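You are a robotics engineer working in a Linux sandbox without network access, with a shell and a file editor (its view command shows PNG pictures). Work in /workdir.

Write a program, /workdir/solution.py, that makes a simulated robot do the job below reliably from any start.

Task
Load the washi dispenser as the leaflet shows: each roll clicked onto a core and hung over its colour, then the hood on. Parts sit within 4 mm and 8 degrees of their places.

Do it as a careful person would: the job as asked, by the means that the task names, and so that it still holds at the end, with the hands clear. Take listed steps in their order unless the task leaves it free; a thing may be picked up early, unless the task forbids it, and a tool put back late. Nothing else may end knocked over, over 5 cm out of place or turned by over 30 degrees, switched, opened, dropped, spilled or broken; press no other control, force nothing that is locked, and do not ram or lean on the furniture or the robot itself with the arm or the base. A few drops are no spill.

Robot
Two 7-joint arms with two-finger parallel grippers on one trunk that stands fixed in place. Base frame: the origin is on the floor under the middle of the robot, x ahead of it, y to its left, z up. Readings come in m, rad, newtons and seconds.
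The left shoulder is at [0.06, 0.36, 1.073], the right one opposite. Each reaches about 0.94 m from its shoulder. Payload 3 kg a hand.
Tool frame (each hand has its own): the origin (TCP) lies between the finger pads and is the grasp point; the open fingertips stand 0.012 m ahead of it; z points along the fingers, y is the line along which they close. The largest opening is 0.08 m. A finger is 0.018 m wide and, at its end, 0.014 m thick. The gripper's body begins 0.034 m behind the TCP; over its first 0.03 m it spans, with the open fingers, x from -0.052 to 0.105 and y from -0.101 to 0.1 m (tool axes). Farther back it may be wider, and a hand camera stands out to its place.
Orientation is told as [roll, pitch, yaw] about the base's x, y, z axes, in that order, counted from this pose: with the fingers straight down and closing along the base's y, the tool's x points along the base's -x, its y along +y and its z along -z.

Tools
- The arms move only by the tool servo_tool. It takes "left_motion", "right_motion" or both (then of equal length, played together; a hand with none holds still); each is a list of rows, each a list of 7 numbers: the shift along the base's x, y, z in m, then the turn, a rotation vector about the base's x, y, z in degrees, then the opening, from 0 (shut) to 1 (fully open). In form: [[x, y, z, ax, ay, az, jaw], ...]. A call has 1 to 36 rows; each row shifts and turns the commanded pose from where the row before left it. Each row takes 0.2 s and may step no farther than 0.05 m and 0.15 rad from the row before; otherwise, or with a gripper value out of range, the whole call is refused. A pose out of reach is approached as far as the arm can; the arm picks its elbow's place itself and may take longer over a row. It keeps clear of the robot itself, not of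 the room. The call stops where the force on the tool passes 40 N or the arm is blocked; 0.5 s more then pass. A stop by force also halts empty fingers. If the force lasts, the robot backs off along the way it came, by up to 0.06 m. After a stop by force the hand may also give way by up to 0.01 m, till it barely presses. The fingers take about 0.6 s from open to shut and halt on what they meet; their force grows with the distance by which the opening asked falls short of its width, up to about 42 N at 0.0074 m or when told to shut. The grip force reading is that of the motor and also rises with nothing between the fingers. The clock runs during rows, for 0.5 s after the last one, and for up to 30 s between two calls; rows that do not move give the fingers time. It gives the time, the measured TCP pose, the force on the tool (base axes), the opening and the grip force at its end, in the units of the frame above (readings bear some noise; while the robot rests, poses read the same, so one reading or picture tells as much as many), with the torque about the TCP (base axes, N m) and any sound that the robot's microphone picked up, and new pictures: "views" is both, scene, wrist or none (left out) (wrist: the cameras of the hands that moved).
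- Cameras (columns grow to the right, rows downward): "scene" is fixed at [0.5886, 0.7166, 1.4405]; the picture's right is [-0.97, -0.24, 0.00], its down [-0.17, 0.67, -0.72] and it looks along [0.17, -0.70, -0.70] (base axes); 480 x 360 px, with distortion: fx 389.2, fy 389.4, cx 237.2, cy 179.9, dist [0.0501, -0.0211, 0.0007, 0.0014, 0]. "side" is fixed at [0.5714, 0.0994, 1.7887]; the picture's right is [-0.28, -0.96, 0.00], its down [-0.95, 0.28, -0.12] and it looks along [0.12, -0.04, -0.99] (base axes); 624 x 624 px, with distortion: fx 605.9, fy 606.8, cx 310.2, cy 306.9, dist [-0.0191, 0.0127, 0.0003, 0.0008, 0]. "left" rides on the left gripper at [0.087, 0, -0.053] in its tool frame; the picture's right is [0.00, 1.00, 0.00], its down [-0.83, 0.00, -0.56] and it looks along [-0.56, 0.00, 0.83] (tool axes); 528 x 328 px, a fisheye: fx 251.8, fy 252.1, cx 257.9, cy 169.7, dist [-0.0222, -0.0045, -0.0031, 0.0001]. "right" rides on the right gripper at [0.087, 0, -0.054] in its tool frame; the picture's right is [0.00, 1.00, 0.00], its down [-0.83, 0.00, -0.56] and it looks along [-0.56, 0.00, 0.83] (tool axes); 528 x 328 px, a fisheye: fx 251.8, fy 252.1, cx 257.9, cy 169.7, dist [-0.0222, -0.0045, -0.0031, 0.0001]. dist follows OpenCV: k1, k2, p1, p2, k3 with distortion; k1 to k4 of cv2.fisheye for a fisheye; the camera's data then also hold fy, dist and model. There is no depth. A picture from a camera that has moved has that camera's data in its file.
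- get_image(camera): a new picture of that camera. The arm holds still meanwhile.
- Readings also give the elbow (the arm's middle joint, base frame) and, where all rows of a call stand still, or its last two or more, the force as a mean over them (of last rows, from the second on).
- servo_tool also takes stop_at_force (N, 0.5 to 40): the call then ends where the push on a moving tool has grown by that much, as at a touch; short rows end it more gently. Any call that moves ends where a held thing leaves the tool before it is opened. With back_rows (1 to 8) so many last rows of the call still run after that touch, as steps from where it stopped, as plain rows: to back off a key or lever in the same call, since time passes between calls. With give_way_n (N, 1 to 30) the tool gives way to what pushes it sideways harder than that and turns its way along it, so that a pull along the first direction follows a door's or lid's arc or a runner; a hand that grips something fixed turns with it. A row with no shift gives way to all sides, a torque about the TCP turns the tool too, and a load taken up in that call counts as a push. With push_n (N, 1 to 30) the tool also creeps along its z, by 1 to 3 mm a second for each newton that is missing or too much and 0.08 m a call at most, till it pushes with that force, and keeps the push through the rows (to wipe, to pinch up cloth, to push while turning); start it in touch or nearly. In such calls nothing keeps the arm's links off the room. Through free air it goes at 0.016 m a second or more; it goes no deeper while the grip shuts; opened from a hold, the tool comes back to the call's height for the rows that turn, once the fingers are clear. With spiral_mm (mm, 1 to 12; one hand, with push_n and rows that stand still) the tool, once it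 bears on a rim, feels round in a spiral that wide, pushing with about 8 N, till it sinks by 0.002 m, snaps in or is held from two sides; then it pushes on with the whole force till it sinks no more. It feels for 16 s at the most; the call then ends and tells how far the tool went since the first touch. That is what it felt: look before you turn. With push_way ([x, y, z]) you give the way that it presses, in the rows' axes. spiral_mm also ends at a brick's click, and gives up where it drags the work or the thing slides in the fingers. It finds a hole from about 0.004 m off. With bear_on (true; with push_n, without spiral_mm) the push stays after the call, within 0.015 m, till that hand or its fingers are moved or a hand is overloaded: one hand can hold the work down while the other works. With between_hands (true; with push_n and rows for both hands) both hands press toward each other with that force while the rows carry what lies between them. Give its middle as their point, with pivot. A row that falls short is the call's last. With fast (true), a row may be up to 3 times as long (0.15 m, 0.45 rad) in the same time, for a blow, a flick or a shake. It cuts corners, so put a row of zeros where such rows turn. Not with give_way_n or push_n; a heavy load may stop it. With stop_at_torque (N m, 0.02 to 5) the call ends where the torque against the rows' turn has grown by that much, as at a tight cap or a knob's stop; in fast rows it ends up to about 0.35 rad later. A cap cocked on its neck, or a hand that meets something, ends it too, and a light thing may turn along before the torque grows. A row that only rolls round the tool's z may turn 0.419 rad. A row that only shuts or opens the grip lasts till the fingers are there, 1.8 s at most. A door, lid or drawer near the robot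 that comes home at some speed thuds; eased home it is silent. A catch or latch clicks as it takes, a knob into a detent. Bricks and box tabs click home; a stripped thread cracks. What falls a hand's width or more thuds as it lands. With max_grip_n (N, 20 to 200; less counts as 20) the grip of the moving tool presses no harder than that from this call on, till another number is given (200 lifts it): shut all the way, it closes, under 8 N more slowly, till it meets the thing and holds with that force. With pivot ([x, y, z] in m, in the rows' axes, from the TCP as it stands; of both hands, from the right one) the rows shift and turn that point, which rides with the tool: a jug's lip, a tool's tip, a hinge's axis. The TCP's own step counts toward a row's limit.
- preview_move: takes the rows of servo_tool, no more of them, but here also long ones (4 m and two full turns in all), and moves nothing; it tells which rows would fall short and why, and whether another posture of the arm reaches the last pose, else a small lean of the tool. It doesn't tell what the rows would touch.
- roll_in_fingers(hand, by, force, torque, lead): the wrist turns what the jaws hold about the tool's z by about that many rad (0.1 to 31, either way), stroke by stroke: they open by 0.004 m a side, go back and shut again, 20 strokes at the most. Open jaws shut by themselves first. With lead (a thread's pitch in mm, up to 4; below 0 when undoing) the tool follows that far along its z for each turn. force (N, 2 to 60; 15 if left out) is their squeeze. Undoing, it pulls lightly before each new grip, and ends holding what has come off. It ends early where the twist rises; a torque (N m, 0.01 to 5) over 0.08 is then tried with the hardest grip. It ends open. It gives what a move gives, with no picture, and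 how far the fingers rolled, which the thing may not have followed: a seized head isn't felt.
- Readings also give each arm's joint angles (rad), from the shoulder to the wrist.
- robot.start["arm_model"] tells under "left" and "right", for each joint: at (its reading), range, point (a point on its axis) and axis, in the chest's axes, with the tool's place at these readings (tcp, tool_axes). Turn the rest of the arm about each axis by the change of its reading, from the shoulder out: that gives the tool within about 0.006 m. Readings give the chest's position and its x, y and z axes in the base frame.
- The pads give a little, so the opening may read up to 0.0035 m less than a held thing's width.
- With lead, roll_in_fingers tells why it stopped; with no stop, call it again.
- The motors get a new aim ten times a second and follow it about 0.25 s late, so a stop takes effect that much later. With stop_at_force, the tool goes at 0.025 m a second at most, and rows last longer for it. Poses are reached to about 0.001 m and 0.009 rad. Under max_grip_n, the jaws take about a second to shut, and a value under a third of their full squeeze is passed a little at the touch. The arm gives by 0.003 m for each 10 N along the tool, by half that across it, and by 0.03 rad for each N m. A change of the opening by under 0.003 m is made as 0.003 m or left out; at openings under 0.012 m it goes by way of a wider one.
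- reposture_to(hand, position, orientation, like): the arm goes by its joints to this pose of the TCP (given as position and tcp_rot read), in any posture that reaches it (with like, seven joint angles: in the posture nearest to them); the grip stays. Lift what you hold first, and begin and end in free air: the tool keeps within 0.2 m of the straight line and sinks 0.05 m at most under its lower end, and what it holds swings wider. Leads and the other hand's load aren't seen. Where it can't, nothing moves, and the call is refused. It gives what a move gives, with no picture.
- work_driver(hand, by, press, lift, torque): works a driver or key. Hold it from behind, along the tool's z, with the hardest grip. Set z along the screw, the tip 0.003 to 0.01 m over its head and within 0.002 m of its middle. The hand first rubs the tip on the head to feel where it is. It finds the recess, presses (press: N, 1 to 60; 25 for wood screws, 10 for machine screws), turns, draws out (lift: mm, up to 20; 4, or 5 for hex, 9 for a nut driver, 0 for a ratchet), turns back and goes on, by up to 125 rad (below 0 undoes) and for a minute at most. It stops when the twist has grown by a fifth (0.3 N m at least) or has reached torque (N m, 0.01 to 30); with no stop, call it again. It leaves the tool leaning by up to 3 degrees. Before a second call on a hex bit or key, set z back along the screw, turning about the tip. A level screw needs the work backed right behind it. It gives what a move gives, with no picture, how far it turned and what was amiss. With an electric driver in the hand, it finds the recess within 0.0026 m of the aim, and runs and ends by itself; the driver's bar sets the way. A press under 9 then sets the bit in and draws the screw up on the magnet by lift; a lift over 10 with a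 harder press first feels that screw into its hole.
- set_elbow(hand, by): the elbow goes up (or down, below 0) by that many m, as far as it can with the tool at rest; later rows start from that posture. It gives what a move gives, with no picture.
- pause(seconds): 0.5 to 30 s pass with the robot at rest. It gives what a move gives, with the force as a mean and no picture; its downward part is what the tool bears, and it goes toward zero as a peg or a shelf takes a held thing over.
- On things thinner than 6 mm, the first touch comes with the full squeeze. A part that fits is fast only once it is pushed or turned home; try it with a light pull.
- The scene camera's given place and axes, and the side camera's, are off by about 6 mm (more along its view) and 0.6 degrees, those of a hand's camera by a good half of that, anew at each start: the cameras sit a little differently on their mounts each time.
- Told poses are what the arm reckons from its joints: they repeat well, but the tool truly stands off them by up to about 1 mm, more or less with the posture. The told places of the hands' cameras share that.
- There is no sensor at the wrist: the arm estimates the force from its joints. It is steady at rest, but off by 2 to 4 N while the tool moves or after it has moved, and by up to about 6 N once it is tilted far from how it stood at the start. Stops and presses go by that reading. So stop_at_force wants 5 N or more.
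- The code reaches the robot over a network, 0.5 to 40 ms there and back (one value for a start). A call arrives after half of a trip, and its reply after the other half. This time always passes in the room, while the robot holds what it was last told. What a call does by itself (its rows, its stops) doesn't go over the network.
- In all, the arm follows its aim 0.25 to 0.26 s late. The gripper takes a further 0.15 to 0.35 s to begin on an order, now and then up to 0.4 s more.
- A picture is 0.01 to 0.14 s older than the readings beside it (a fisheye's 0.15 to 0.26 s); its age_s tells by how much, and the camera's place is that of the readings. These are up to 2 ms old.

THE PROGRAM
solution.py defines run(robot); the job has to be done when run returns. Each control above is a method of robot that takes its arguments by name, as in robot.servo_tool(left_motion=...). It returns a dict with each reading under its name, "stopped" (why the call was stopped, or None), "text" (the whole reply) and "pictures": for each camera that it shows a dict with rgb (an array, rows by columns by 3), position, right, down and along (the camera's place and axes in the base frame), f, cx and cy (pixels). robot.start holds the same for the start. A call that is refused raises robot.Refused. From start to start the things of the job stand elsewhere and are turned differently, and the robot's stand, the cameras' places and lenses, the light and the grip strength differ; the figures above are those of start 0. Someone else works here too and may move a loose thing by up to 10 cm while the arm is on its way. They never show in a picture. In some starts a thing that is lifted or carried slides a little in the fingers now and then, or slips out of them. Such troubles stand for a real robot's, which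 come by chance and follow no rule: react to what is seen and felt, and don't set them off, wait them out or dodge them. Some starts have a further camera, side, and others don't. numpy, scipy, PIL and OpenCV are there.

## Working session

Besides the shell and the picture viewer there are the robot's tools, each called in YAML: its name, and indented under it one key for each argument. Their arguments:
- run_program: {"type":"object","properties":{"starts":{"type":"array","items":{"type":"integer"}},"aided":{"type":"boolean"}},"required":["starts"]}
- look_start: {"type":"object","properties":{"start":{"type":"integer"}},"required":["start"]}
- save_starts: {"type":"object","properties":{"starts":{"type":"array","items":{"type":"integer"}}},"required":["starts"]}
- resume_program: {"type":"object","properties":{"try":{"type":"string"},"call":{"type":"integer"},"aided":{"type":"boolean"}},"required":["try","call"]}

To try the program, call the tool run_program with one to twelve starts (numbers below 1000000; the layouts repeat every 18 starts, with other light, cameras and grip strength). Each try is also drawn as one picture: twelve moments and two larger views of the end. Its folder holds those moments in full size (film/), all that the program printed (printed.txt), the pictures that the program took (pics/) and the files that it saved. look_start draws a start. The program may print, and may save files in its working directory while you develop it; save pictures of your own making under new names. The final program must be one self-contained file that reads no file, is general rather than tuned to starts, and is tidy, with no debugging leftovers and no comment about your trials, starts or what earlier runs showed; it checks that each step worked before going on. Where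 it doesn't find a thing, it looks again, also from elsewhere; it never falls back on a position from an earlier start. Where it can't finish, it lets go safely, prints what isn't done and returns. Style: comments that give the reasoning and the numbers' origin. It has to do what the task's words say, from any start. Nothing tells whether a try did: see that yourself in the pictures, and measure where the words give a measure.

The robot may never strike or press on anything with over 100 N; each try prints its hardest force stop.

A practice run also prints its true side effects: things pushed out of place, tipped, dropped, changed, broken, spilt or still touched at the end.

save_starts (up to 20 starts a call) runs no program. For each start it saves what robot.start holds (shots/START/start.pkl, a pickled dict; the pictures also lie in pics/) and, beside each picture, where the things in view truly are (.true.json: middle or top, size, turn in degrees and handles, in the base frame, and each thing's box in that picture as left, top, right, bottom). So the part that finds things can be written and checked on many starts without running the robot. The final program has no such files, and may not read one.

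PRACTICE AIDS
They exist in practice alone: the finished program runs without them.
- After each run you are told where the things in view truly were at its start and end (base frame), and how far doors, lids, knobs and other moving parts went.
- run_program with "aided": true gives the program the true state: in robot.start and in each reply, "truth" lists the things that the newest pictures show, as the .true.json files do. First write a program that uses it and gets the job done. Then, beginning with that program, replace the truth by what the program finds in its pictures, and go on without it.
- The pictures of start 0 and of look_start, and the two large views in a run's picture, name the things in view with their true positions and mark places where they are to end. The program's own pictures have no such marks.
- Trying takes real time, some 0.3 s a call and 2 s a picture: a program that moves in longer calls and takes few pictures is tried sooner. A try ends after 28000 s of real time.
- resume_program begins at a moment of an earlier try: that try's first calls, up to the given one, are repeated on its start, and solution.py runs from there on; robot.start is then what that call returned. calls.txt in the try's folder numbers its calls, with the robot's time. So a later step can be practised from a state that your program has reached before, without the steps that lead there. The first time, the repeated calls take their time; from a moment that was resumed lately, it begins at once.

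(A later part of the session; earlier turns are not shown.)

```bash
cd /workdir && cat src/e_plan.py src/f_eyes.py
```

```text
# ---------------------------------------------------------------------------------------------------------------------
# Choosing grips and ways
# ---------------------------------------------------------------------------------------------------------------------
TURNS = np.arange(-180, 180, 10)        # the hand's turn about the axis of what it takes
HOVER = 55 * MM                         # from this far over a grip the camera has the thing in its middle
PARKED = {"left": shift((0.36, 0.34, 1.10)) @ DOWN, "right": shift((0.36, -0.34, 1.10)) @ DOWN}


def finger_points(opening):
    """Points on both fingers in the tool frame: 18 mm wide, 14 mm thick at the tip and thicker toward the hand."""
    x, side, outer, z = grid((-9, 0, 9), (-1, 1), (0, 1), (12, 0, -12, -24)).T
    return np.stack([x * MM, side * (opening / 2 + outer * (17 - z / 4) * MM), z * MM], axis=1)


def hand_points():
    """Points on the rest of the hand in the tool frame: its body, the box on its back, the camera and the wrist."""
    across = np.linspace(-104, 104, 15)
    camera = [(x, y, z) for x, z in ((94, -49), (111, -71), (92, -84), (75, -61), (55, -78)) for y in (-15, 0, 15)]
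    return np.vstack([grid((-20, 0, 20), across, (-35,)), grid((-28, 28), across[::2], (-70,)),
                      grid((-30, -52), (-20, 0, 20), (-45, -81)), camera, drum(45, -108, count=12)]) * MM


HAND = hand_points()


def shortfall(value, good, least):
    """A cost that is 0 from `good` on, 1 at `least` and endless below that."""
    return np.where(value < least, np.inf, (np.maximum(good - value, 0) / (good - least)) ** 2)


@dataclass
class Plan:
    """How one arm takes a thing and where it sets it down."""
    arm: Arm
    cost: float
    grip: np.ndarray        # the tool in the thing's frame
    target: np.ndarray      # where the thing goes
    take: np.ndarray        # the tool as it takes the thing ...
    put: np.ndarray         # ... and as it lets go
    q: np.ndarray           # the posture for `take`
    height: float = 0.0     # of the tool while it carries

    def stops(self):
        """The corners of the way from taking to letting go."""
        return [raised(pose, self.height - pose[2, 3]) for pose in (self.take, self.put)] + [self.put]


class Planner:
    """Rates grips by the room that hand and arm have, and by how far the joints are from their limits."""

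    def __init__(self, arms, scene):
        self.arms, self.scene = arms, scene
        # One arm works at a time, so each has to clear the other only where that one is parked.
        self.parked = {arm: arm.chain.solve(PARKED[arm.side][None])[0][0] for arm in arms}

    def other(self, arm):
        return self.arms[1 - self.arms.index(arm)]

    def arm_clearance(self, arm, q):
        middles, radii = arm.chain.spheres(q)
        other = self.other(arm)
        others, other_radii = other.chain.spheres(self.parked[other][None])
        between = np.linalg.norm(middles[:, :, None] - others[0], axis=3) - radii[:, None] - other_radii
        # The hand's own points are finer than its balls, so only the arm above it is held against the room.
        room = clearance(middles[:, :7, None], self.scene.room()) - radii[:7]
        return np.minimum(between.min(axis=(1, 2)), room.min(axis=1))

    def backed_off(self, tools, thing, frames):
        """The tool poses drawn back along the fingers until the tips are 2.5 mm over whatever lies under them."""
        tips = finger_points(thing.opening)
        tips = apply(tools, tips[tips[:, 2] > 10 * MM])
        lack = (thing.ground(self.scene, frames, tips) + 2.5 * MM - tips[..., 2]).max(axis=-1)
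        tools = np.array(tools)
        along = tools[..., :3, 2]
        tools[..., :3, 3] -= along * np.maximum(lack / np.maximum(-along[..., 2], 0.3), thing.least_back)[..., None]
        return tools

    def rate(self, arm, thing, frames, leans):
        """Cost, posture and tool pose (frames x leans x turns) of every way to hold `thing` at each of the frames."""
        grips = np.array([[spin(Z, turn) @ spin(Y, lean) @ DOWN for turn in TURNS] for lean in leans])
        frames = np.asarray(frames)[:, None, None]
        tools = self.backed_off(frames @ grips, thing, frames)
        # Past 56 degrees from straight down the hand meets the board; the jaws stay about level so both tips clear.
        slant = np.abs(90 - angle(tools[..., :3, 1], Z))
        cost = np.where((angle(tools[..., :3, 2], -Z) < 56) & (slant < 21), 0.06 * slant, np.inf)
        cost += np.array(list(leans.values()))[:, None] + 0.1 * (distance(tools, frames) / (4 * MM)) ** 2

        live = np.isfinite(cost)
        hand, fingers = apply(tools[live], HAND), apply(tools[live], finger_points(thing.opening))
        blocks = self.scene.blocks(without=thing)
        gap = np.minimum(clearance(fingers, blocks), clearance(hand, blocks + self.scene.floor()))
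        cost[live] += 5 * shortfall(gap, 14 * MM, 2.5 * MM)
        cost[live] += 3 * shortfall(clearance(np.hstack([hand, fingers]), self.scene.room()), 50 * MM, 0)

        live = np.isfinite(cost)
        q = np.zeros(cost.shape + (7,))
        if live.any():
            q[live], margin = arm.chain.solve(tools[live])
            cost[live] += 3 * shortfall(margin, 0.35, 0.06) + 3 * shortfall(self.arm_clearance(arm, q[live]), 0.04, 0)
            cost += 0.1 * (q[..., 6] + 0.5) ** 2        # of equal grips, the one that leaves the wrist mid-range
        return cost, q, tools

    def ease(self, thing, frames, leans, arms=None):
        """For each frame, the cost of the best way to hold the thing there."""
        return np.min([self.rate(arm, thing, frames, leans)[0].min(axis=(1, 2)) for arm in arms or self.arms], axis=0)

    def plan(self, thing, leans, targets, then=None):
        """The best way to bring the thing to one of the targets, given as (cost, frame), or None.

        `leans` maps each angle allowed between the fingers and the thing's axis to its cost; `then` gives the cost of
        the next step for some frames.
        """
        targets = sorted(targets, key=lambda target: target[0])
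        takes = {arm: self.rate(arm, thing, [thing.pose], leans) for arm in self.arms}
        # A round thing can be set down at any turn about its axis; the hood only one way round or the other.
        mismatch = np.where((TURNS[:, None] - TURNS) % thing.symmetry == 0, 0, np.inf)
        cheapest = min(cost.min() for cost, _, _ in takes.values())
        best = None
        for first in range(0, len(targets), 12):
            prior, frames = map(np.array, zip(*targets[first:first + 12]))
            if np.isinf(cheapest) or best and best.cost < cheapest + prior[0] + 2:
                break
            prior = prior + (then(frames) if then else 0)
            for arm, (take_cost, take_q, take) in takes.items():
                usable = np.isfinite(take_cost[0]).any(axis=1)
                if not usable.any():
                    continue
                take_cost, take_q, take = take_cost[0, usable], take_q[0, usable], take[0, usable]
                put_cost, put_q, put = self.rate(arm, thing, frames, {lean: 0 for lean in np.array(list(leans))[usable]})
                effort = np.linalg.norm(take_q[None, :, :, None] - put_q[:, :, None], axis=-1)
                cost = prior[:, None, None, None] + take_cost[..., None] + put_cost[:, :, None] + mismatch + 0.3 * effort
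                for f, lean, a, b in zip(*np.unravel_index(np.argsort(cost, axis=None)[:25], cost.shape)):
                    if cost[f, lean, a, b] >= (best.cost if best else np.inf):
                        break
                    grip = np.linalg.inv(thing.pose) @ take[lean, a]
                    plan = Plan(arm, cost[f, lean, a, b], grip, frames[f], take[lean, a],
                                frames[f] @ spin(Z, TURNS[b] - TURNS[a]) @ grip, take_q[lean, a])
                    if self.set_height(plan, thing):
                        best = plan
        return best

    def set_height(self, plan, thing):
        """Finds the lowest height at which the thing can be carried, since a slip from low down does least harm."""
        points = np.vstack([HAND, finger_points(thing.opening), apply(np.linalg.inv(plan.grip), thing.outline())])
        lowest = max(plan.take[2, 3] + 25 * MM, plan.put[2, 3] + thing.hover)
        for plan.height in lowest + np.arange(0, 0.13, 0.01):
            stops = plan.stops()
            across = apply(way(stops[0], stops[1:2], step=15 * MM), points)
            if clearance(across, self.scene.blocks(without=thing) + self.scene.floor()).min() > 10 * MM:
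                return (clearance(across, self.scene.room()).min() > 0
                        and self.can_follow(plan.arm, plan.q, way(plan.take, stops, step=0.08), 0.04))
        return False

    def can_follow(self, arm, q, path, least_margin):
        postures, margin = arm.chain.follow(q, path)
        return margin > least_margin and self.arm_clearance(arm, postures).min() > 0

    def free_way(self, arm, goal, q_goal, onward=()):
        """Stops on which the empty hand gets to the goal by plain rows and can go on from there, or None."""
        points = np.vstack([HAND, finger_points(arm.opening)])
        lowest = max(arm.aim[2, 3], goal[2, 3])
        for height in lowest + np.arange(0, 0.13, 0.02):
            stops = [raised(pose, height - pose[2, 3]) for pose in (arm.aim, goal)] + [goal]
            across = apply(way(stops[0], stops[1:2], step=20 * MM), points)
            if clearance(across, self.scene.blocks() + self.scene.floor()).min() > 15 * MM:
                path = way(arm.aim, stops, step=0.08)
                postures, _ = arm.chain.follow(arm.q, path)
                # Plain rows let the elbow wander; half a radian off the planned posture is where it is put right.
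                if (np.abs(postures[-1] - q_goal).max() < 0.5 and clearance(across, self.scene.room()).min() > 0
                        and self.can_follow(arm, arm.q, np.concatenate([path, way(goal, onward, step=0.08)]), 0.1)):
                    return stops
                return None
        return None

    def viewpoint(self, arm, point, yaw, lean, reach):
        """A tool pose and posture whose camera looks at the point from `reach` away, or from as near as can be."""
        tool = spin(Z, yaw) @ spin(Y, lean) @ DOWN
        camera = tool @ arm.mount
        tool = shift(point - reach * camera[:3, 2] - camera[:3, 3]) @ tool
        shifts = grid(np.arange(-0.24, 0.121, 0.03), np.arange(-0.15, 0.151, 0.05), (0, 0.03, 0.06))
        tools = np.array([shift(each) @ tool for each in shifts])
        q, margin = arm.chain.solve(tools)
        points = apply(tools, np.vstack([HAND, finger_points(FULL_OPENING)]))
        gap = clearance(points, self.scene.blocks() + self.scene.floor() + self.scene.room())
        cost = (np.linalg.norm(shifts, axis=1) / 0.05 + shortfall(margin, 0.3, 0.1) + shortfall(gap, 0.03, 0.018)
                + shortfall(self.arm_clearance(arm, q), 0.04, 0.01))
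        best = np.argmin(cost)
        return cost[best], tools[best], q[best]


# ---------------------------------------------------------------------------------------------------------------------
# Finding the things
# ---------------------------------------------------------------------------------------------------------------------
def nearest(views, point, count=3):
    """The views that show the point largest."""
    ring = drum(15 * MM, 0, count=6) + point
    return sorted((view for view in views if view.shows(ring).mean() > 0.6), key=lambda view: view.scale(point))[:count]


def best_fit(parts, views, guesses, spread, blocks=()):
    return max((fit(parts, views, guess, spread, blocks) for guess in guesses), key=lambda found: found.evidence)


class Eyes:
    """Keeps the scene up to date from the hand cameras' pictures."""

    def __init__(self, robot, arms, scene):
        self.robot, self.arms, self.scene = robot, arms, scene

    def view(self, arm):
        picture = self.robot.get_image(camera=arm.side)["pictures"][arm.side]
        if arm.mount is None:
            told = shift(picture["position"])
            axes = np.transpose([picture["right"], picture["down"], picture["along"]])
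            told[:3, :3] = Rotation.from_matrix(axes).as_matrix()
            arm.mount = np.linalg.inv(arm.pose) @ told
        return View(arm, picture)

    # -- once, at the start ---------------------------------------------------------------------------------------

    def find_board(self, views):
        """The board is the rectangle of its size that has wood all round it. Its colour sets the white balance."""
        # Tried are all places on a table between 0.66 and 0.84 m high where the arms could work.
        shifts = grid(span(0.27, 0.012), span(0.24, 0.012), span(0.09, 0.03))
        pose, = scan(BOARD_PARTS, views, [shift((0.6, 0.0, 0.75))], shifts, 14 * MM)
        turns = [pose @ spin(Z, yaw) for yaw in span(12, 1.5)]
        pose, = scan(BOARD_PARTS, views, turns, grid(*[span(0.02, 0.005)] * 3), 7 * MM)
        points = apply(pose, grid(span(0.9 * BOARD_HALF[0], 0.01), span(0.9 * BOARD_HALF[1], 0.01), (0,)))
        for view in views:
            seen = np.median(view.read(view.rgb, view.project(points[view.shows(points)])[None])[0], axis=0)
            view.arm.gains = np.float32(np.exp(np.insert(CHROMA["board"], 1, 0)) * seen[1] / seen)
            view.balance()
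        found = fit(BOARD_PARTS, views, pose, (10, 10, 10, 0, 0, 2))
        self.scene.board = found.pose
        return found.agreement > 0.3

    def gauge(self, view):
        """The dispenser's edges in one view, or None. Each view gets a fit of its own, as the camera may be 6 mm off."""
        dispenser = self.scene.dispenser
        shifts = grid(span(0.016, 0.002), span(0.016, 0.002), (0,))
        pose, = scan(dispenser.parts(), [view], [dispenser.pose], shifts, 2.5 * MM)
        found = fit(dispenser.parts(), [view], pose, (3, 3, 5, 1, 1, 2), [dispenser.uprights(pose)])
        if found.agreement > 0.4 and found.sight > 0.3:
            return find_edges(dispenser.parts(), view, found.pose, 1.5, [dispenser.uprights(found.pose)])
        return None

    def calibrate(self, edges, overview):
        """Finds how the cameras truly sit: only with the true mounts do all views of the dispenser agree on its pose."""
        guess, told = self.scene.dispenser.pose, [arm.mount for arm in self.arms]
        # The spreads of the dispenser's pose, of each mount and of the tool's pose in each view, by the robot's notes.
        spreads = [(5, 5, 5, 0, 0, 2)] + [(3, 3, 3, 0.4, 0.4, 0.4)] * 2 + [(0.4, 0.4, 0.4, 0.08, 0.08, 0.08)] * len(edges)
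        spreads = np.multiply(spreads, (MM, MM, MM, 1, 1, 1))

        def poses(values):
            changes = [nudge(each) for each in values.reshape(-1, 6) * spreads]
            return guess @ changes[0], dict(zip(self.arms, np.matmul(told, changes[1:3]))), changes[3:]

        def misses(values):
            dispenser, mounts, errors = poses(values)
            return np.concatenate([each.misses(dispenser, each.view.tool @ error @ mounts[each.view.arm])
                                   for each, error in zip(edges, errors)])

        values = np.zeros(spreads.size)
        for tolerance in (10, 3, 0.8):
            values = settle(misses, values, tolerance)
        self.scene.dispenser.pose, mounts, _ = poses(values)
        for arm in self.arms:
            arm.mount = mounts[arm]
        board = raised(self.scene.board, self.scene.dispenser.pose[2, 3] - self.scene.board[2, 3])
        self.scene.board = fit(BOARD_PARTS, overview, board, (5, 5, 0, 0, 0, 1)).pose

    def find_cores(self, views):
        """The frames of the cores that stand on posts."""
        cores = []
        for point in self.patches(views, "white", SEAT_Z + HUB_TOP, FLANGE_R + 2 * MM, 12, on_board=True):
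            core = self.core(nearest(views, point), shift(point - HUB_TOP * Z))
            if core is not None and all(distance(core, other) > 2 * FLANGE_R for other in cores):
                cores.append(core)
        return cores

    # -- searching ------------------------------------------------------------------------------------------------

    def patches(self, views, material, height, radius, count, on_board=False):
        """Where, at that height over board or table, the views agree most on a patch of the material of that size."""
        step = 4 * MM
        xs, ys = span(0.3, step), span(0.6, step)
        points = apply(self.scene.board, grid(xs, ys, (0,))).reshape(len(xs), len(ys), 3)
        floor = self.scene.floor_height(points)
        points[..., 2] = floor + height
        votes, weights = 0, 0
        for view in views:
            pixels = view.project(points)
            rays = view.camera[:3, 3] - points
            # Near and steep views count most.
            weight = view.read(view.clear, pixels) * np.abs(0.3 * rays[..., 2] / np.sum(rays ** 2, axis=-1)) ** 3
            votes, weights = votes + weight * view.read(view.shares[material], pixels), weights + weight
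        votes = votes / (weights + 0.01) * (floor == self.scene.board[2, 3] if on_board else 1)
        away = np.hypot(*np.meshgrid(*[span(1.5 * radius, step)] * 2)) / radius
        middle, rim = 1.0 * (away < 1), 1.0 * (abs(away - 1.25) < 0.25)
        votes = cv2.filter2D(votes, -1, middle / middle.sum() - rim / rim.sum())
        tops = (votes == cv2.dilate(votes, np.ones((11, 11)))) & (votes > 0.03)
        tops &= clearance(points[..., None, :], self.scene.room()) > 0      # the leaflet has pictures of everything
        return points[tops][np.argsort(-votes[tops])[:count]]

    def search(self, thing, views, thorough):
        """The likeliest sighting of a missing thing, or None. Unless `thorough`, it must lie as such things do."""
        best = None
        for height in thing.heights if thorough else thing.heights[:1]:
            for point in self.patches(views, thing.material, height, thing.radius, 3, thing is self.scene.dispenser):
                near = nearest(views, point)
                guesses = thing.guesses(near, point, thorough) if near else []
                if guesses:
                    found = best_fit(thing.parts(), near, guesses, thing.spread, self.scene.screens(thing))
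                    if found.sight > 0.35 and (best is None or found.agreement > best.agreement):
                        best = found
                        if best.agreement > thing.sure:
                            return best
        return best

    # -- close looks ----------------------------------------------------------------------------------------------

    def confirm(self, thing, views):
        """Measures the thing anew where it should be, give or take 16 mm. If it isn't there, it is missing."""
        parts, blocks = thing.parts(), self.scene.screens(thing)
        shifted = scan(parts, views, [thing.pose], grid(span(0.016, 0.002), span(0.016, 0.002), (0,)), 2 * MM)
        found = best_fit(parts, views, [thing.pose, *shifted], thing.spread, blocks)
        for twin in thing.twins(found.pose):
            other = fit(parts, views, twin, thing.spread, blocks)
            if other.evidence > 1.1 * abs(found.evidence):
                found = other
        if found.agreement < thing.sure - 0.1 or found.sight < 0.2:
            thing.lose()
            return False
        self.scene.update(thing, found.pose)
        return True

    def review(self, view):
        """Marks as missing whatever the view should show plainly and doesn't: someone has moved it."""
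        for thing in self.scene.things:
            if thing.pose is not None and not thing.placed and view.scale(thing.pose[:3, 3]) < 1.1 * MM:
                found = fit(thing.parts(), [view], thing.pose, thing.spread, self.scene.screens(thing), (4, 2))
                if found.sight > 0.6 and found.agreement < thing.sure - 0.3:
                    thing.lose()

    def in_hand(self, thing, view, held):
        """The pose in the tool frame of a thing last known at `held`, or None. It may have slid between the pads."""
        parts = thing.parts(view.width)
        if thing is not self.scene.hood:
            held = shift(held[:3, 3] * (1, 0, 1)) @ spin(Y, np.degrees(np.arctan2(held[0, 2], held[2, 2])))
        turns = [view.tool @ shift(held[:3, 3]) @ spin(Y, turn) @ shift(-held[:3, 3]) @ held for turn in span(24, 4)]
        shifts = grid(span(0.014, 0.002), (0,), span(0.014, 0.002)) @ view.tool[:3, :3].T
        guesses = [view.tool @ held, *scan(parts, [view], turns, shifts, 1.5 * MM, count=4)]
        found = best_fit(parts, [view], guesses, thing.spread)
        if found.agreement < thing.sure - 0.1:
            return None
        view.cover(apply(found.pose, parts[0 if thing is not self.scene.hood else 2].corners))
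        return np.linalg.inv(view.tool) @ found.pose

    @staticmethod
    def core(views, guess):
        """The frame of a core that stands on its post within 12 mm of the guess, or None."""
        pose, = scan(CORE_PARTS, views, [guess], grid(span(0.012, 0.002), span(0.012, 0.002), (0,)), 2 * MM)
        found = fit(CORE_PARTS, views, pose, (3, 3, 0.3, 0, 0, 0), reaches=(4, 3, 2, 1.5)) if views else None
        return found.pose if found and found.agreement > 0.5 else None
```

```bash
cd /workdir && cat src/g_job.py; cat dev/vis.py; cat dev/log.py; ls dev v runs
```

```text
# ---------------------------------------------------------------------------------------------------------------------
# The job
# ---------------------------------------------------------------------------------------------------------------------
# Angles between the fingers and a thing's axis, and what each costs. A lean buys reach but leaves less pad on the rim.
FROM_ABOVE = {0: 0, -12: 0.6, 12: 0.6, -24: 1.6, 24: 1.6, -33: 3}
ACROSS = {side * (90 + lean): cost for side in (-1, 1) for lean, cost in ((0, 0), (-10, 1), (10, 1), (-20, 3), (20, 3))}
HALF_WAY = {-45: 0, -38: 1, 45: 1.5, 54: 1.5, -54: 1.5, -135: 1, -126: 1.5, 135: 1, 126: 1.5, -90: 3, 90: 3}
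CARRY_STEP = 30 * MM        # 0.15 m/s with something in the hand


def aligned(frame, position, axis):
    """The frame moved to the position and tipped, by the least turn, so that its z is the axis."""
    hinge = np.cross(frame[:3, 2], axis)
    frame = spin(hinge / (np.linalg.norm(hinge) + 1e-12), angle(frame[:3, 2], axis)) @ frame
    frame[:3, 3] = position
    return frame


class Job:
    def __init__(self, robot):
        self.robot = robot
        self.arms = [Arm(robot, "left"), Arm(robot, "right")]
        self.scene = Scene()
        self.eyes = Eyes(robot, self.arms, self.scene)
        self.planner = Planner(self.arms, self.scene)

    def do(self):
        self.survey()
        for roll in self.scene.rolls:
            self.load(roll)
        self.cover()

    # -- getting about --------------------------------------------------------------------------------------------

    def travel(self, arm, goal, q_goal, onward=()):
        """Brings the empty hand to the goal, in a posture from which it can go on through the stops `onward`."""
        self.park(self.planner.other(arm))
        stops = self.planner.free_way(arm, goal, q_goal, onward)
        if stops is None:
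            # A move by the joints may sink 0.05 m, so both its ends lie that much over the tallest thing.
            height = self.scene.board[2, 3] + 0.19
            start, end = (raised(pose, max(0, height - pose[2, 3])) for pose in (arm.aim, goal))
            arm.move(start)
            arm.reposture(end, arm.chain.follow(q_goal, way(goal, [end]))[0][-1])
            stops = [goal]
        return arm.move(*stops)

    def park(self, arm):
        if distance(arm.aim, PARKED[arm.side]) > 0.02:
            arm.move(raised(arm.aim, max(0, self.scene.board[2, 3] + 0.19 - arm.aim[2, 3])))
            arm.reposture(PARKED[arm.side], self.planner.parked[arm])

    def look(self, arm, point, yaw=0, lean=0, reach=0.2):
        """A view of the point from the given side; None if the arm has no pose for it."""
        cost, tool, q = self.planner.viewpoint(arm, point, yaw, lean, reach)
        if np.isfinite(cost) and self.travel(arm, tool, q):
            return self.eyes.view(arm)

    def survey(self):
        overview = []
        for arm, y in zip(self.arms, (0.2, -0.2)):
            arm.jaws(FULL_OPENING)
            arm.move(shift((0.5, y, 1.12)) @ spin(Y, 15) @ DOWN)
        overview = [self.eyes.view(arm) for arm in self.arms]
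        self.eyes.find_board(overview)
        views = []
        for arm, side, places in zip(self.arms, (1, -1), ((0.26, 0.04), (-0.38, -0.17))):
            for y in places:
                views.append(self.look(arm, apply(self.scene.board, np.array([[0.045, y, 0]]))[0], 0, 15, 0.3))
            for yaw, lean in ((30, 35), (-10, -22), (-70, -10), (-90, 30)):
                views.append(self.look(arm, self.scene.board[:3, 3], side * yaw, lean, 0.22))
        self.eyes.find_all([view for view in views if view])

    # -- the steps that every move of a thing shares --------------------------------------------------------------

    def pick(self, thing, plan):
        """Takes the thing after a last look. Returns False, with the hand empty and clear, if that failed."""
        arm = plan.arm
        hover = raised(plan.take, HOVER)
        q_hover = arm.chain.follow(plan.q, way(plan.take, [hover]))[0][-1]
        arm.opening = thing.opening
        if not self.travel(arm, hover, q_hover, [plan.take] + plan.stops()):
            return False
        planned = thing.pose
        if not self.eyes.confirm(thing, self.eyes.view(arm)):
            thing.pose = None
            return False
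        if distance(planned, thing.pose) > 6 * MM or angle(planned[:3, 2], thing.pose[:3, 2]) > 8:
            return False
        take = aligned(planned, thing.pose[:3, 3], thing.pose[:3, 2]) @ plan.grip
        if arm.move(raised(take, 25 * MM)) and not arm.feel(take, 12):
            arm.jaws(0)
            if abs(arm.width - thing.width) < 5 * MM:
                plan.grip = np.linalg.inv(thing.pose) @ arm.pose
                return True
            arm.jaws(thing.opening)
        arm.move(hover)
        return False

    def carry(self, thing, plan):
        """Brings the held thing over its place and sees how it sits. Returns the view and its pose in the tool frame."""
        arm = plan.arm
        arm.move(*plan.stops()[:2], raised(plan.put, thing.hover), step=CARRY_STEP)
        view = self.eyes.view(arm)
        held = self.eyes.in_hand(thing, view, np.linalg.inv(plan.grip))
        return view, held

    @staticmethod
    def tool_for(plan, held, target):
        """The tool pose that puts a roll, as it sits in the hand, on the target."""
        return aligned(plan.put @ held, target[:3, 3], target[:3, 2]) @ np.linalg.inv(held)

    def release(self, thing, arm, pose):
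        arm.jaws(thing.opening)
        thing.pose = pose
        arm.move(raised(arm.aim, HOVER))

    # -- the rolls ------------------------------------------------------------------------------------------------

    def load(self, roll):
        for _ in range(12):
            if roll.hung:
                return
            if not roll.cored:
                self.give_core(roll)
            elif not self.hang(roll):
                self.stand(roll)
        raise Unfinished(f"the {roll.name} is not hung")

    def give_core(self, roll):
        """Clicks the roll onto a core, or first hands it over to the arm that reaches the cores."""
        cores = self.scene.cores
        costs = []
        for i, core in enumerate(cores):
            self.scene.cores = cores[:i] + cores[i + 1:]
            costs.append(self.planner.ease(roll, [core], HALF_WAY)[0])
        index = int(np.argmin(costs))
        core = cores[index]
        self.scene.cores = cores[:index] + cores[index + 1:]
        plan = self.planner.plan(roll, FROM_ABOVE, [(0, core)])
        pressers = [arm for arm in self.arms if self.planner.ease(roll, [core], {0: 0}, [arm])[0] < 3]
        self.scene.cores = cores
        if plan is None or plan.cost > 6:
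            spots = [(cost, shift(spot + ROLL_HALF * Z)) for cost, spot in
                     self.scene.free_spots(roll, roll.pose[:3, 3], 45 * MM)]
            relay = self.planner.plan(roll, FROM_ABOVE, spots,
                                      lambda frames: 2 * self.planner.ease(roll, frames, {0: 0}, pressers))
            if relay:
                return self.set_down(roll, relay)
        if plan is None:
            raise Unfinished(f"the {roll.name} is out of reach")
        self.press(roll, plan, index)

    def press(self, roll, plan, index):
        arm = plan.arm
        if not self.pick(roll, plan):
            return
        view, held = self.carry(roll, plan)
        core = self.eyes.core(view, self.scene.cores[index])
        seat = self.tool_for(plan, held, core)
        arm.move(raised(seat, 22 * MM))
        arm.feel(raised(seat, -4 * MM), 8)
        heard = arm.text
        arm.feel(raised(seat, -17 * MM), 28)
        heard += arm.text
        arm.play(way(arm.aim, [seat]))
        roll.cored = True
        del self.scene.cores[index]
        self.release(roll, arm, core)

    def set_down(self, roll, plan):
        arm = plan.arm
        if not self.pick(roll, plan):
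            return
        view, held = self.carry(roll, plan)
        put = self.tool_for(plan, held, plan.target)
        arm.move(raised(put, 8 * MM))
        arm.feel(raised(put, -4 * MM), 5)
        self.release(roll, arm, plan.target)

    def stand(self, roll):
        bay = self.scene.bay(roll)
        targets = [(cost + abs(yaw) / 45, shift(spot + ROLL_R * Z - bay[:3, 3]) @ shift(bay[:3, 3]) @ spin(Z, yaw)
                    @ shift(-bay[:3, 3]) @ bay)
                   for cost, spot in self.scene.free_spots(roll, bay[:3, 3], 40 * MM) for yaw in range(-135, 181, 45)]
        plan = self.planner.plan(roll, HALF_WAY, targets, lambda frames: self.planner.ease(roll, frames, ACROSS))
        if plan is None:
            raise Unfinished(f"the {roll.name} cannot be stood up")
        self.set_down(roll, plan)

    def hang(self, roll):
        plan = self.planner.plan(roll, ACROSS, [(0, self.scene.bay(roll))])
        if plan is None:
            return False
        arm = plan.arm
        if not self.pick(roll, plan):
            return True
        view, held = self.carry(roll, plan)
        bay = self.scene.bay(roll)
        put = self.tool_for(plan, held, bay)
        arm.move(raised(put, 36 * MM))
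        arm.feel(raised(put, -3 * MM), 5)
        self.release(roll, arm, bay)
        roll.hung = True
        self.eyes.confirm(roll, self.eyes.view(arm))
        return True

    # -- the hood -------------------------------------------------------------------------------------------------

    def cover(self):
        hood = self.scene.hood
        for _ in range(4):
            plan = self.planner.plan(hood, FROM_ABOVE, [(0, self.scene.hood_seat())])
            if plan is None:
                raise Unfinished("the hood is out of reach")
            arm = plan.arm
            for yaw in (-35, 35):
                self.look(arm, hood.pose[:3, 3] - 0.04 * Z, yaw, 0, 0.2)
            if not self.pick(hood, plan):
                continue
            view, held = self.carry(hood, plan)
            seat = self.scene.hood_seat()
            seat = min((seat, seat @ spin(Z, 180)), key=lambda each: angle(each[:3, 1], (plan.put @ held)[:3, 1]))
            put = seat @ np.linalg.inv(held)
            arm.move(raised(put, hood.hover))
            self.eyes.view(arm)
            arm.feel(raised(put, 15 * MM), 6)
            self.eyes.view(arm)
            arm.feel(raised(put, -3 * MM), 6)
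            self.release(hood, arm, seat)
            self.eyes.view(arm)
            for yaw in (-35, 35):
                self.look(arm, hood.pose[:3, 3] - 0.04 * Z, yaw, 0, 0.2)
            self.park(arm)
            return


def run(robot):
    job = Job(robot)
    try:
        job.do()
    except Unfinished as reason:
        print("Not done:", reason)
import sys,glob,pickle,json,os,time
for _f in ('a_head','b_arm','c_vision','d_things','e_plan','f_eyes'):
    if os.path.exists(f'src/{_f}.py'): exec(compile(open(f'src/{_f}.py').read(),f'src/{_f}.py','exec'))
np.set_printoptions(suppress=True,linewidth=200)
def load(f): return pickle.load(open(f,'rb'))
def told(p):
    T=shift(p['position']); T[:3,:3]=Rotation.from_matrix(np.transpose([p['right'],p['down'],p['along']])).as_matrix(); return T
class FArm:
    def __init__(s,side): s.side=side; s.mount=None; s.gains=np.ones(3,np.float32)
def mkview(d,arms):
    a=arms[d['cam']]; a.pose=d['tool']; a.width=d['width']
    if a.mount is None: a.mount=np.linalg.inv(a.pose)@told(d['pic'])
    v=View(a,d['pic']); v.d=d; return v
def truth(d,name):
    t=[t for t in d['truth'] if t['name'].startswith(name)]
    return t[0] if t else None
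def canvas(v,sc=2):
    im=v.lens['rgb'][...,::-1].copy(); im[v.clear<0.5]=(im[v.clear<0.5]*0.6+(60,0,60)).astype(np.uint8)
    return cv2.resize(im,None,fx=sc,fy=sc,interpolation=cv2.INTER_CUBIC)
def dots(im,px,col,sc=2,r=1):
    for p in px: cv2.circle(im,(int((p[0]+.5)*sc*8-4),int((p[1]+.5)*sc*8-4)),r*8,col,-1,cv2.LINE_AA,3)
def draw(im,v,parts,pose,sc=2,blocks=()):
    for part,P,_,inw in outlines(parts,v,pose,3.5):
        s=v.shows(P,blocks); dots(im,v.project(P[s]),(255,0,255),sc); dots(im,v.project(P[~s]),(0,0,0),sc)
def sheet(ims,cols,out='v/m.png'):
    H=max(i.shape[0] for i in ims); W=max(i.shape[1] for i in ims)
    ims=[np.pad(i,((0,H-i.shape[0]),(0,W-i.shape[1]),(0,0))) for i in ims]
    while len(ims)%cols: ims.append(ims[0]*0)
    cv2.imwrite(out,np.vstack([np.hstack(ims[i:i+cols]) for i in range(0,len(ims),cols)]))
PAL=dict(white=(255,255,255),board=(60,70,60),wood=(70,110,140),red=(0,0,255),orange=(0,140,255),yellow=(0,255,255),green=(0,220,0),blue=(255,140,0),purple=(220,0,180))
def classes(v): return sum(v.shares[k][...,None]*np.array(c) for k,c in PAL.items()).clip(0,255).astype(np.uint8)
RUNS=[r for r in sorted(glob.glob('runs/006_*')+glob.glob('runs/009_*')) if len(glob.glob(r+'/v*.pkl'))>10]
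def begin(run):
    arms={s:FArm(s) for s in('left','right')}; D=[load(f) for f in sorted(glob.glob(f'{run}/v*.pkl'))]
    eyes=Eyes(None,list(arms.values()),Scene()); over=[mkview(d,arms) for d in D[:2]]
    f=eyes.find_board(over); return arms,D,eyes,over,f
def first(D,name): return [truth(d,name) for d in D if truth(d,name)][0]
def yawof(T): return np.degrees(np.arctan2(-T[0,1],T[1,1]))
def ready(run):
    """calibrated arms and scene; views made afresh"""
    c=f'v/cal_{run[5:]}.pkl'
    if os.path.exists(c):
        arms={s:FArm(s) for s in('left','right')}; D=[load(f) for f in sorted(glob.glob(f'{run}/v*.pkl'))]
        eyes=Eyes(None,list(arms.values()),Scene()); m,g,eyes.scene.board,eyes.scene.dispenser.pose=load(c)
        for s in arms: arms[s].mount=m[s]; arms[s].gains=g[s]
    else:
        arms,D,eyes,over,f=begin(run); V=[mkview(d,arms) for d in D[2:] if 'survey' in d['tag']]; sc=eyes.scene
        sc.dispenser.pose=eyes.search(sc.dispenser,V[:2]+over,False).pose; eyes.calibrate([e for e in map(eyes.gauge,V) if e],over)
        pickle.dump(({s:a.mount for s,a in arms.items()},{s:a.gains for s,a in arms.items()},sc.board,sc.dispenser.pose),open(c,'wb'))
    return arms,D,eyes
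def true_hood(d,board):
    t=truth(d,'dust'); R=spin(Z,t['yaw']-90)
    if t['tilt']>2: R=R@spin(Y,t['tilt']*np.sign(R[0,0])*np.sign(t['centre'][0]-board[0,3]))
    return shift(t['centre'])@R@shift((0,0,0.033))
# ---- development logging
def _wrap():
    import time
    t0=time.time()
    play=Arm.play
    def logged(self,poses,**k):
        aim=poses[-1]; r=play(self,poses,**k)
        x=[l for l in self.text.split('\n') if l and not l.startswith(('left_','right_','chest','time','stops so far'))]
        err=(self.pose-aim)[:3,3]*1000
        if x or k or np.abs(err).max()>2 or len(poses)==1: print('     play',self.side,len(poses),k or '','aim',aim[:3,3].round(4),'err',err.round(1),'F',self.force,'w',self.width,[l[:90] for l in x] or '')
        return r
    Arm.play=logged
    rep=Arm.reposture
    def rep2(self,goal,like):
        rep(self,goal,like); print('     reposture',self.side,goal[:3,3].round(3),'dq',np.abs(self.q-like).max().round(2),self.stopped or '')
    Arm.reposture=rep2
    plan=Planner.plan
    def plan2(self,thing,leans,targets,then=None):
        import inspect
        t=time.process_time(); p=plan(self,thing,leans,targets,then)
        f=lambda T:'(%.3f %.3f %.3f yaw %.0f th %.0f sl %.0f)'%(*T[:3,3],np.degrees(np.arctan2(-T[0,1],T[1,1])),np.degrees(np.arcsin(T[2,0])),np.degrees(np.arcsin(T[2,1])))
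        print('PLAN',inspect.stack()[1].function,thing.name,'%.1fs'%(time.process_time()-t),'none' if p is None else f'{p.arm.side} cost {p.cost:.1f} {f(p.take)} -> {f(p.put)} h {p.height:.3f}')
        return p
    Planner.plan=plan2
_wrap()
dev:
base.py
base2.py
cam.py
collect.py
colstat.py
e1.py
e2.py
e3.py
eyes_true.py
fit1.py
he0.npy
kin.py
log.py
mock.py
mont.py
obs.py
rect0.py
vis.py
zoom.py

runs:
002_start0
003_start0
004_start0
005_start0
005_start15
006_start0
006_start1
006_start2
006_start3
006_start4
006_start5
007_start0
008_start0
009_start24
009_start25
009_start26
009_start27
009_start28
009_start29
009_start30
009_start31
009_start32
009_start33
009_start34
009_start35

v:
a.png
a.txt
aided_skeleton.py
all.txt
b.png
b.txt
bak1
c.png
cal_006_start0.pkl
cal_006_start1.pkl
cal_006_start2.pkl
cal_006_start3.pkl
cal_006_start4.pkl
cal_006_start5.pkl
cal_009_start24.pkl
cal_009_start25.pkl
cal_009_start26.pkl
cal_009_start27.pkl
cal_009_start28.pkl
cal_009_start29.pkl
cal_009_start30.pkl
cal_009_start31.pkl
cal_009_start33.pkl
cal_009_start34.pkl
cal_009_start35.pkl
col.pkl
e_vision_old.py
hoods.pkl
m.png
m0.png
m1.png
m2.png
mocksol.py
o1.txt
o2.txt
p0.txt
p1.txt
p2.txt
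p3.txt
p4.txt
p5.txt
t.py
t2.py
t3.py
t4.py
t5.py
t6.py
t7.py
t8.py
```

View /workdir/start0/pics/000_scene.png

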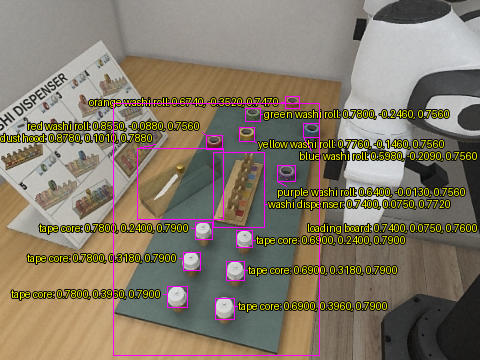

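View /workdir/start0/pics/000_side.png

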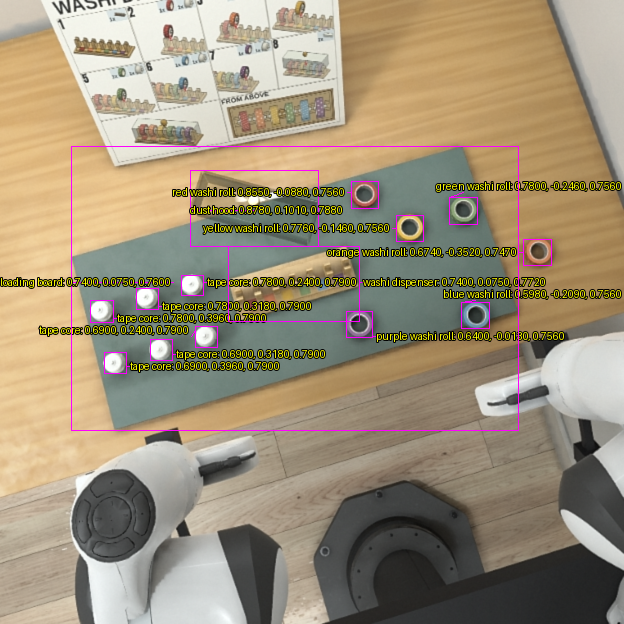

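```bash
cd /workdir && cat v/t2.py; cat dev/collect.py; cat dev/eyes_true.py; cat dev/mock.py; ls runs/009_start24 | head -100 | tr '\n' ' '
```

```text
exec(open('dev/vis.py').read())
part=int(sys.argv[1])
for k in sys.argv[2:]: exec(k)
R={}
def rec(k,v): R.setdefault(k,[]).append(v)
_fit=fit; LAST=[]
def fit(*a,**k):
    f=_fit(*a,**k); LAST.append(f); return f
for run in RUNS[:6][part::2]:
    arms,D,eyes=ready(run); sc=eyes.scene; b=np.array([*first(D,'loading')['centre'][:2],0.749])
    sc.posts=[shift(b+(x,y,0.041)) for x in(-.05,.04) for y in(.165,.243,.321)]; disp0=sc.dispenser.pose
    for i,d in enumerate(D):
        tag=d['tag']
        if 'survey' in tag: continue
        for r in sc.rolls: r.pose,r.cored,r.placed=d['rolls'][r.material]
        v=mkview(d,arms)
        if truth(d,'dust'): sc.hood.pose=true_hood(d,sc.board)
        TD=truth(d,'washi disp')
        if 'cover' in tag:
            if not truth(d,'dust'): continue
            H=sc.hood.pose
            if d['width']<0.03:
                held=eyes.in_hand(sc.hood,v,np.linalg.inv(v.tool)@H@shift((0.002,0.001,-0.003))@spin(Z,2))
                if held is None: print('hood in hand lost',run,i+1); continue
                P=v.tool@held; ok=eyes.confirm(sc.dispenser,[v]); ag=max(f.agreement for f in LAST[-2:])
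                if not ok: print('disp lost',run,i+1,ag); sc.dispenser.pose=disp0; continue
                print(run[5:],i+1,'hood held',((P[:3,3]-H[:3,3])*1000).round(1),np.degrees(rotation_between(H,P)).round(1),'disp',((sc.dispenser.pose[:3,3]-(*TD['centre'][:2],.749))*1000).round(1),round(yawof(sc.dispenser.pose),2),TD['yaw'],round(ag,2),round(LAST[-1].sight,2))
            else:
                LAST.clear(); ok=eyes.confirm(sc.hood,[v]); f=max(LAST,key=lambda f:f.evidence); P=f.pose
                print(run[5:],i+1,tag,ok,((P[:3,3]-H[:3,3])*1000).round(1),np.degrees(rotation_between(H,P)).round(1),round(f.agreement,2),round(f.sight,2))
            continue
        col=d['colour'] if tag!='hang' else COLOURS[(COLOURS+('hood',)).index(d['colour'])-1]
        roll=sc.rolls[COLOURS.index(col)]; T=truth(d,col)
        if T is None: continue
        if tag.startswith('carry'):
            if d['width']<0.03: continue
            take=D[i-1]['tool']; g=np.linalg.inv(raised(take,-HOVER))@roll.pose
            LAST.clear(); held=eyes.in_hand(roll,v,g); f=max(LAST,key=lambda f:f.evidence); e=(f.pose[:3,3]-T['centre'])*1000
            if 'press' in tag:
                c=min(sc.posts,key=lambda c:distance(c,f.pose)); core=eyes.core([v],shift((0.001,0.001,0))@c)
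                rec('core rel',[*(e-(LAST[-1].pose[:3,3]-c[:3,3])*1000)@v.tool[:3,:3],LAST[-1].agreement,LAST[-1].sight])
            if 'hang' in tag and TD:
                LAST.clear(); sc.dispenser.pose=disp0; ok=eyes.confirm(sc.dispenser,[v]); g=max(LAST,key=lambda f:f.evidence); 
                if not ok: print('disp lost',run,i+1); sc.dispenser.pose=g.pose
                tb=shift((*TD['centre'][:2],.749))@spin(Z,TD['yaw']+90); est=sc.place(roll); sc.dispenser.pose=tb; tb=sc.place(roll); sc.dispenser.pose=disp0; old=sc.place(roll)
                rec('bay rel',[*(e-(est[:3,3]-tb[:3,3])*1000),*(e-(old[:3,3]-tb[:3,3])*1000),g.agreement,g.sight])
            e=e@v.tool[:3,:3]
        else:
            P0=roll.pose; LAST.clear(); ok=eyes.confirm(roll,[v]); f=max(LAST[:2],key=lambda f:f.evidence); e=(f.pose[:3,3]-T['centre'])@v.tool[:3,:3]*1000
            if roll.cored: rec('flip '+tag,[LAST[2].evidence/f.evidence])
            roll.pose=f.pose
            LAST.clear(); eyes.review(v)
            if sc.missing(): print(run[5:],i+1,tag,'review lost',[t.name for t in sc.missing()],[(round(f.agreement,2),round(f.sight,2)) for f in LAST])
            for g in LAST:
                if g.sight>0.6: rec('review',[g.agreement])
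            sc.dispenser.pose=disp0
        tilt=angle(f.pose[:3,2],Z); rec(tag,[*e,min(tilt,180-tilt)-min(T['tilt'],180-T['tilt']),f.agreement,f.sight])
        if np.abs(e).max()>3 or abs(R[tag][-1][3])>2 or f.agreement<0.7: print(run[5:],i+1,tag,col,np.round(R[tag][-1],2))
for k,v in R.items(): print(k,len(v),'mean',np.mean(v,0).round(2),'sd',np.std(v,0).round(2),'min',np.min(v,0).round(2)[-2:],'max',np.max(v,0).round(2)[-1:])
def _do(self):
    self.survey()
    hood=self.scene.hood
    plan = self.planner.plan(hood, FROM_ABOVE, [(0, self.scene.hood_seat())])
    arm=plan.arm
    for yaw,lean in ((-35,0),(35,0),(0,30)):
        self.look(arm, hood.pose[:3, 3] - 0.04 * Z, yaw, lean, 0.22)
    hover = raised(plan.take, HOVER); arm.opening=hood.opening
    self.travel(arm, hover, arm.chain.follow(plan.q, way(plan.take, [hover]))[0][-1]); self.eyes.view(arm)
    if self.pick(hood,plan):
        arm.move(*plan.stops()[:2], raised(plan.put, hood.hover), step=CARRY_STEP); self.eyes.view(arm)
Job.do=_do
import builtins
def print(*a): builtins.print(*a,file=open('log.txt','a'))
import pickle, time
NOMINAL=np.eye(4); NOMINAL[:3,:3]=np.array([[0,1,0],[-0.8268,0,-0.5625],[-0.5625,0,0.8268]]).T; NOMINAL[:3,3]=(0.0867,0,-0.0534)
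class Eyes:
    def __init__(s,robot,arms,scene):
        s.robot,s.arms,s.scene=robot,arms,scene; s.n=0; s.known={}; s.cores=[]
        for a in arms: a.mount=NOMINAL
        s.note(robot.start['truth'])
    def note(s,truth):
        for t in truth:
            if t['name']=='tape core':
                if abs(t['centre'][2]-0.79)<0.0015 and not any(np.linalg.norm(np.subtract(c,t['centre']))<0.01 for c in s.cores): s.cores.append(t['centre']); print('core',t['centre'])
                continue
            o=s.known.get(t['name'])
            if o and np.linalg.norm(np.subtract(o['centre'],t['centre']))>0.0025: print('   truth',t['name'],o['centre'],'->',t['centre'],t['yaw'],t['tilt'])
            s.known[t['name']]=t
    def view(s,arm):
        import inspect
        o=s.robot.get_image(camera=arm.side); s.n+=1
        tag='_'.join(f.function for f in inspect.stack()[1:4] if f.function not in('do','load','run','<listcomp>'))
        cur=[r for r in s.scene.rolls if not r.hung]
        print('view',s.n,tag,arm.side,arm.pose[:3,3].round(4),'w',arm.width)
        if o.get('pictures'): pickle.dump(dict(pic=o['pictures'][arm.side],cam=arm.side,tool=arm.pose,width=arm.width,truth=o.get('truth'),tag=tag,colour=cur[0].colour if cur else 'hood',
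           rolls={r.colour:(r.pose,r.cored,r.hung) for r in s.scene.rolls}),open(f'v{s.n:03d}.pkl','wb'))
        s.note(o['truth']); s.seen={t['name'] for t in o['truth']}
        return s.n
    def find_board(s,views):
        c=s.known['loading board']['centre']; s.scene.board=shift((c[0],c[1],0.749))
    def true_pose(s,thing,guess=None):
        if thing.name=='hood':
            t=s.known['dust hood']; R=spin(Z,t['yaw']-90)
            if t['tilt']>2 and guess is None: R=R@spin(Y,t['tilt']*np.sign(R[0,0])*np.sign(t['centre'][0]-s.scene.board[0,3]))
            return shift(t['centre'])@R@shift((0,0,0.033))
        t=s.known[thing.colour+' washi roll']
        if guess is not None: return aligned(guess,t['centre'],guess[:3,2])
        return upright(t['centre'],0 if t['centre'][0]>s.scene.board[0,3] else 180,t['tilt'])
    def find_all(s,views):
        t=s.known['washi dispenser']; s.scene.dispenser=shift((*t['centre'][:2],0.749))@spin(Z,t['yaw']+90)
        s.scene.posts=[shift(c) for c in s.cores]; s.scene.cores=list(s.scene.posts)
        for r in s.scene.rolls+[s.scene.hood]: r.pose=s.true_pose(r)
    def confirm(s,thing,view):
        thing.pose=s.true_pose(thing,None if thing.name=='hood' else thing.pose)
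        t=s.known['washi dispenser']; s.scene.dispenser=shift((*t['centre'][:2],0.749))@spin(Z,t['yaw']+90)
        for r in s.scene.rolls:
            if r is not thing and not r.cored: r.pose=s.true_pose(r)
        if thing.name!='hood': s.scene.hood.pose=s.true_pose(s.scene.hood)
        return True
    def in_hand(s,thing,view,guess):
        arm=[a for a in s.arms if a.opening==0][0]
        p=s.true_pose(thing,arm.pose@guess)
        if distance(p,arm.pose@guess)>0.02: raise Unfinished('slipped '+thing.name)
        print('   in hand, off by',((p-arm.pose@guess)[:3,3]*1000).round(1))
        return np.linalg.inv(arm.pose)@p
    def core(s,view,core): return core
import sys,pickle,json,numpy as np,time,io,contextlib
src=''.join(open(f).read() for f in ('src/a_head.py','src/b_arm.py','src/c_things.py','src/d_plan.py','dev/eyes_true.py','src/g_job.py','dev/log.py'))
open('v/mocksol.py','w').write(src); sys.path.insert(0,'v')
import mocksol as S
from scipy.spatial.transform import Rotation as Rot
class Mock:
    class Refused(Exception): pass
    def __init__(s,n):
        s.start=pickle.load(open(f'shots/{n}/start.pkl','rb')); T={}
        for c in('scene','side','left','right'):
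            for t in json.load(open(f'shots/{n}/pics/000_{c}.true.json'))['things']: T[t['name']+(str(t['centre']) if t['name']=='tape core' else '')]=t
        b=T['loading board']['centre']; T={k:v for k,v in T.items() if 'core' not in k}
        for dx in(-.05,.04):
            for dy in(.165,.243,.321): T[f'c{dx}{dy}']=dict(name='tape core',centre=[b[0]+dx,b[1]+dy,0.79],yaw=90,tilt=0)
        s.T=T; s.start['truth']=list(T.values()); s.ch={h:S.Chain(s.start,h) for h in('left','right')}
        s.q={h:np.array(s.start[h+'_joint angles']) for h in s.ch}; s.cmd={h:s.ch[h].forward(s.q[h][None])[0][0] for h in s.ch}; s.w={h:.08 for h in s.ch}; s.held=None
        s.start.update(s.reply()); s.rows=0; s.calls=0
    def reply(s):
        o=dict(stopped=None,text='')
        for h in s.ch:
            p=s.cmd[h]; o[h+'_position']=p[:3,3].tolist(); o[h+'_tcp_rot']=Rot.from_matrix(p[:3,:3]@S.DOWN[:3,:3]).as_euler('xyz'); o[h+'_joint angles']=s.q[h]; o[h+'_grip_width']=s.w[h]; o[h+'_ft_force']=[0,0,0]
        return o
    def servo_tool(s,left_motion=None,right_motion=None,**k):
        h='left' if left_motion else 'right'; rows=np.array(left_motion or right_motion); path=[]; s.rows+=len(rows); s.calls+=1
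        assert len(rows)<=36 and np.linalg.norm(rows[:,:3],axis=1).max()<=0.05 and np.linalg.norm(rows[:,3:6],axis=1).max()<=8.59
        for r in rows:
            p=s.cmd[h].copy(); p[:3,3]+=r[:3]; p[:3,:3]=Rot.from_rotvec(np.radians(r[3:6])).as_matrix()@p[:3,:3]; s.cmd[h]=p; path.append(p)
        Q,m=s.ch[h].follow(s.q[h],np.array(path)); s.q[h]=Q[-1]
        if m<0.02: print('!!! margin',h,m,Q[-1].round(2))
        if rows[-1,6]==0 and s.held is None:
            t=min((t for t in s.T.values() if 'roll' in t['name'] or 'hood' in t['name']),key=lambda t:np.linalg.norm(np.subtract(t['centre'],s.cmd[h][:3,3])[:2]))
            s.held=(t,np.linalg.inv(s.cmd[h])@S.shift(t['centre'])@S.spin(S.Z,t['yaw']),h); s.w[h]=0.042 if 'roll' in t['name'] else 0.019
        if rows[-1,6]>0:
            s.w[h]=rows[-1,6]*.08
            if s.held and s.held[2]==h: s.held=None
        if s.held:
            p=s.cmd[s.held[2]]@s.held[1]; s.held[0]['centre']=p[:3,3].round(4).tolist()
            if 'hood' in s.held[0]['name']: s.held[0]['yaw']=np.degrees(np.arctan2(p[1,0],p[0,0])); s.held[0]['tilt']=0
        return s.reply()
    def reposture_to(s,hand,position,orientation,like):
        p=S.shift(position); p[:3,:3]=Rot.from_euler('xyz',orientation).as_matrix()@S.DOWN[:3,:3]; s.calls+=1
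        Q,m=s.ch[hand].follow(np.array(like),np.array([p,p,p]))
        if m<0.02: print('!!! reposture margin',m)
        path=s.q[hand]+np.linspace(0,1,20)[:,None]*(Q[-1]-s.q[hand]); T=s.ch[hand].forward(path)[0]
        sc=s.job.scene; g=S.clearance(S.apply(T,np.vstack([S.HAND,S.finger_points(.08)])),sc.room()+sc.blocks()).min()
        if g<0.015: print('!!! reposture gap',hand,round(g,3))
        s.q[hand]=Q[-1]; s.cmd[hand]=p
        return s.reply()
    def get_image(s,camera): return dict(truth=[dict(t) for t in s.T.values()])
if __name__=='__main__':
    verbose='-v' in sys.argv
    for n in [int(a) for a in sys.argv[1:] if a!='-v']:
        r=Mock(n); t=time.time(); buf=io.StringIO()
        with contextlib.redirect_stdout(buf):
            job=S.Job(r); r.job=job
            try: job.do()
            except S.Unfinished as e: print('!!! NOT DONE',e)
        L=buf.getvalue().split('\n')
        print('== start',n,'%.0fs'%(time.time()-t),'calls',r.calls,'rows',r.rows,'views',job.eyes.n,'repostures',sum('reposture' in l for l in L))
        for l in L:
            if verbose and 'play' not in l or '!!!' in l or (l.startswith('PLAN') and 'none' not in l and (float(l.split('cost ')[1].split()[0])>7)): print(l)
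calls.txt film film.png log.txt pics printed.txt solution.py v001.pkl v002.pkl v003.pkl v004.pkl v005.pkl v006.pkl v007.pkl v008.pkl v009.pkl v010.pkl v011.pkl v012.pkl v013.pkl v014.pkl v015.pkl v016.pkl v017.pkl v018.pkl v019.pkl v020.pkl 
```

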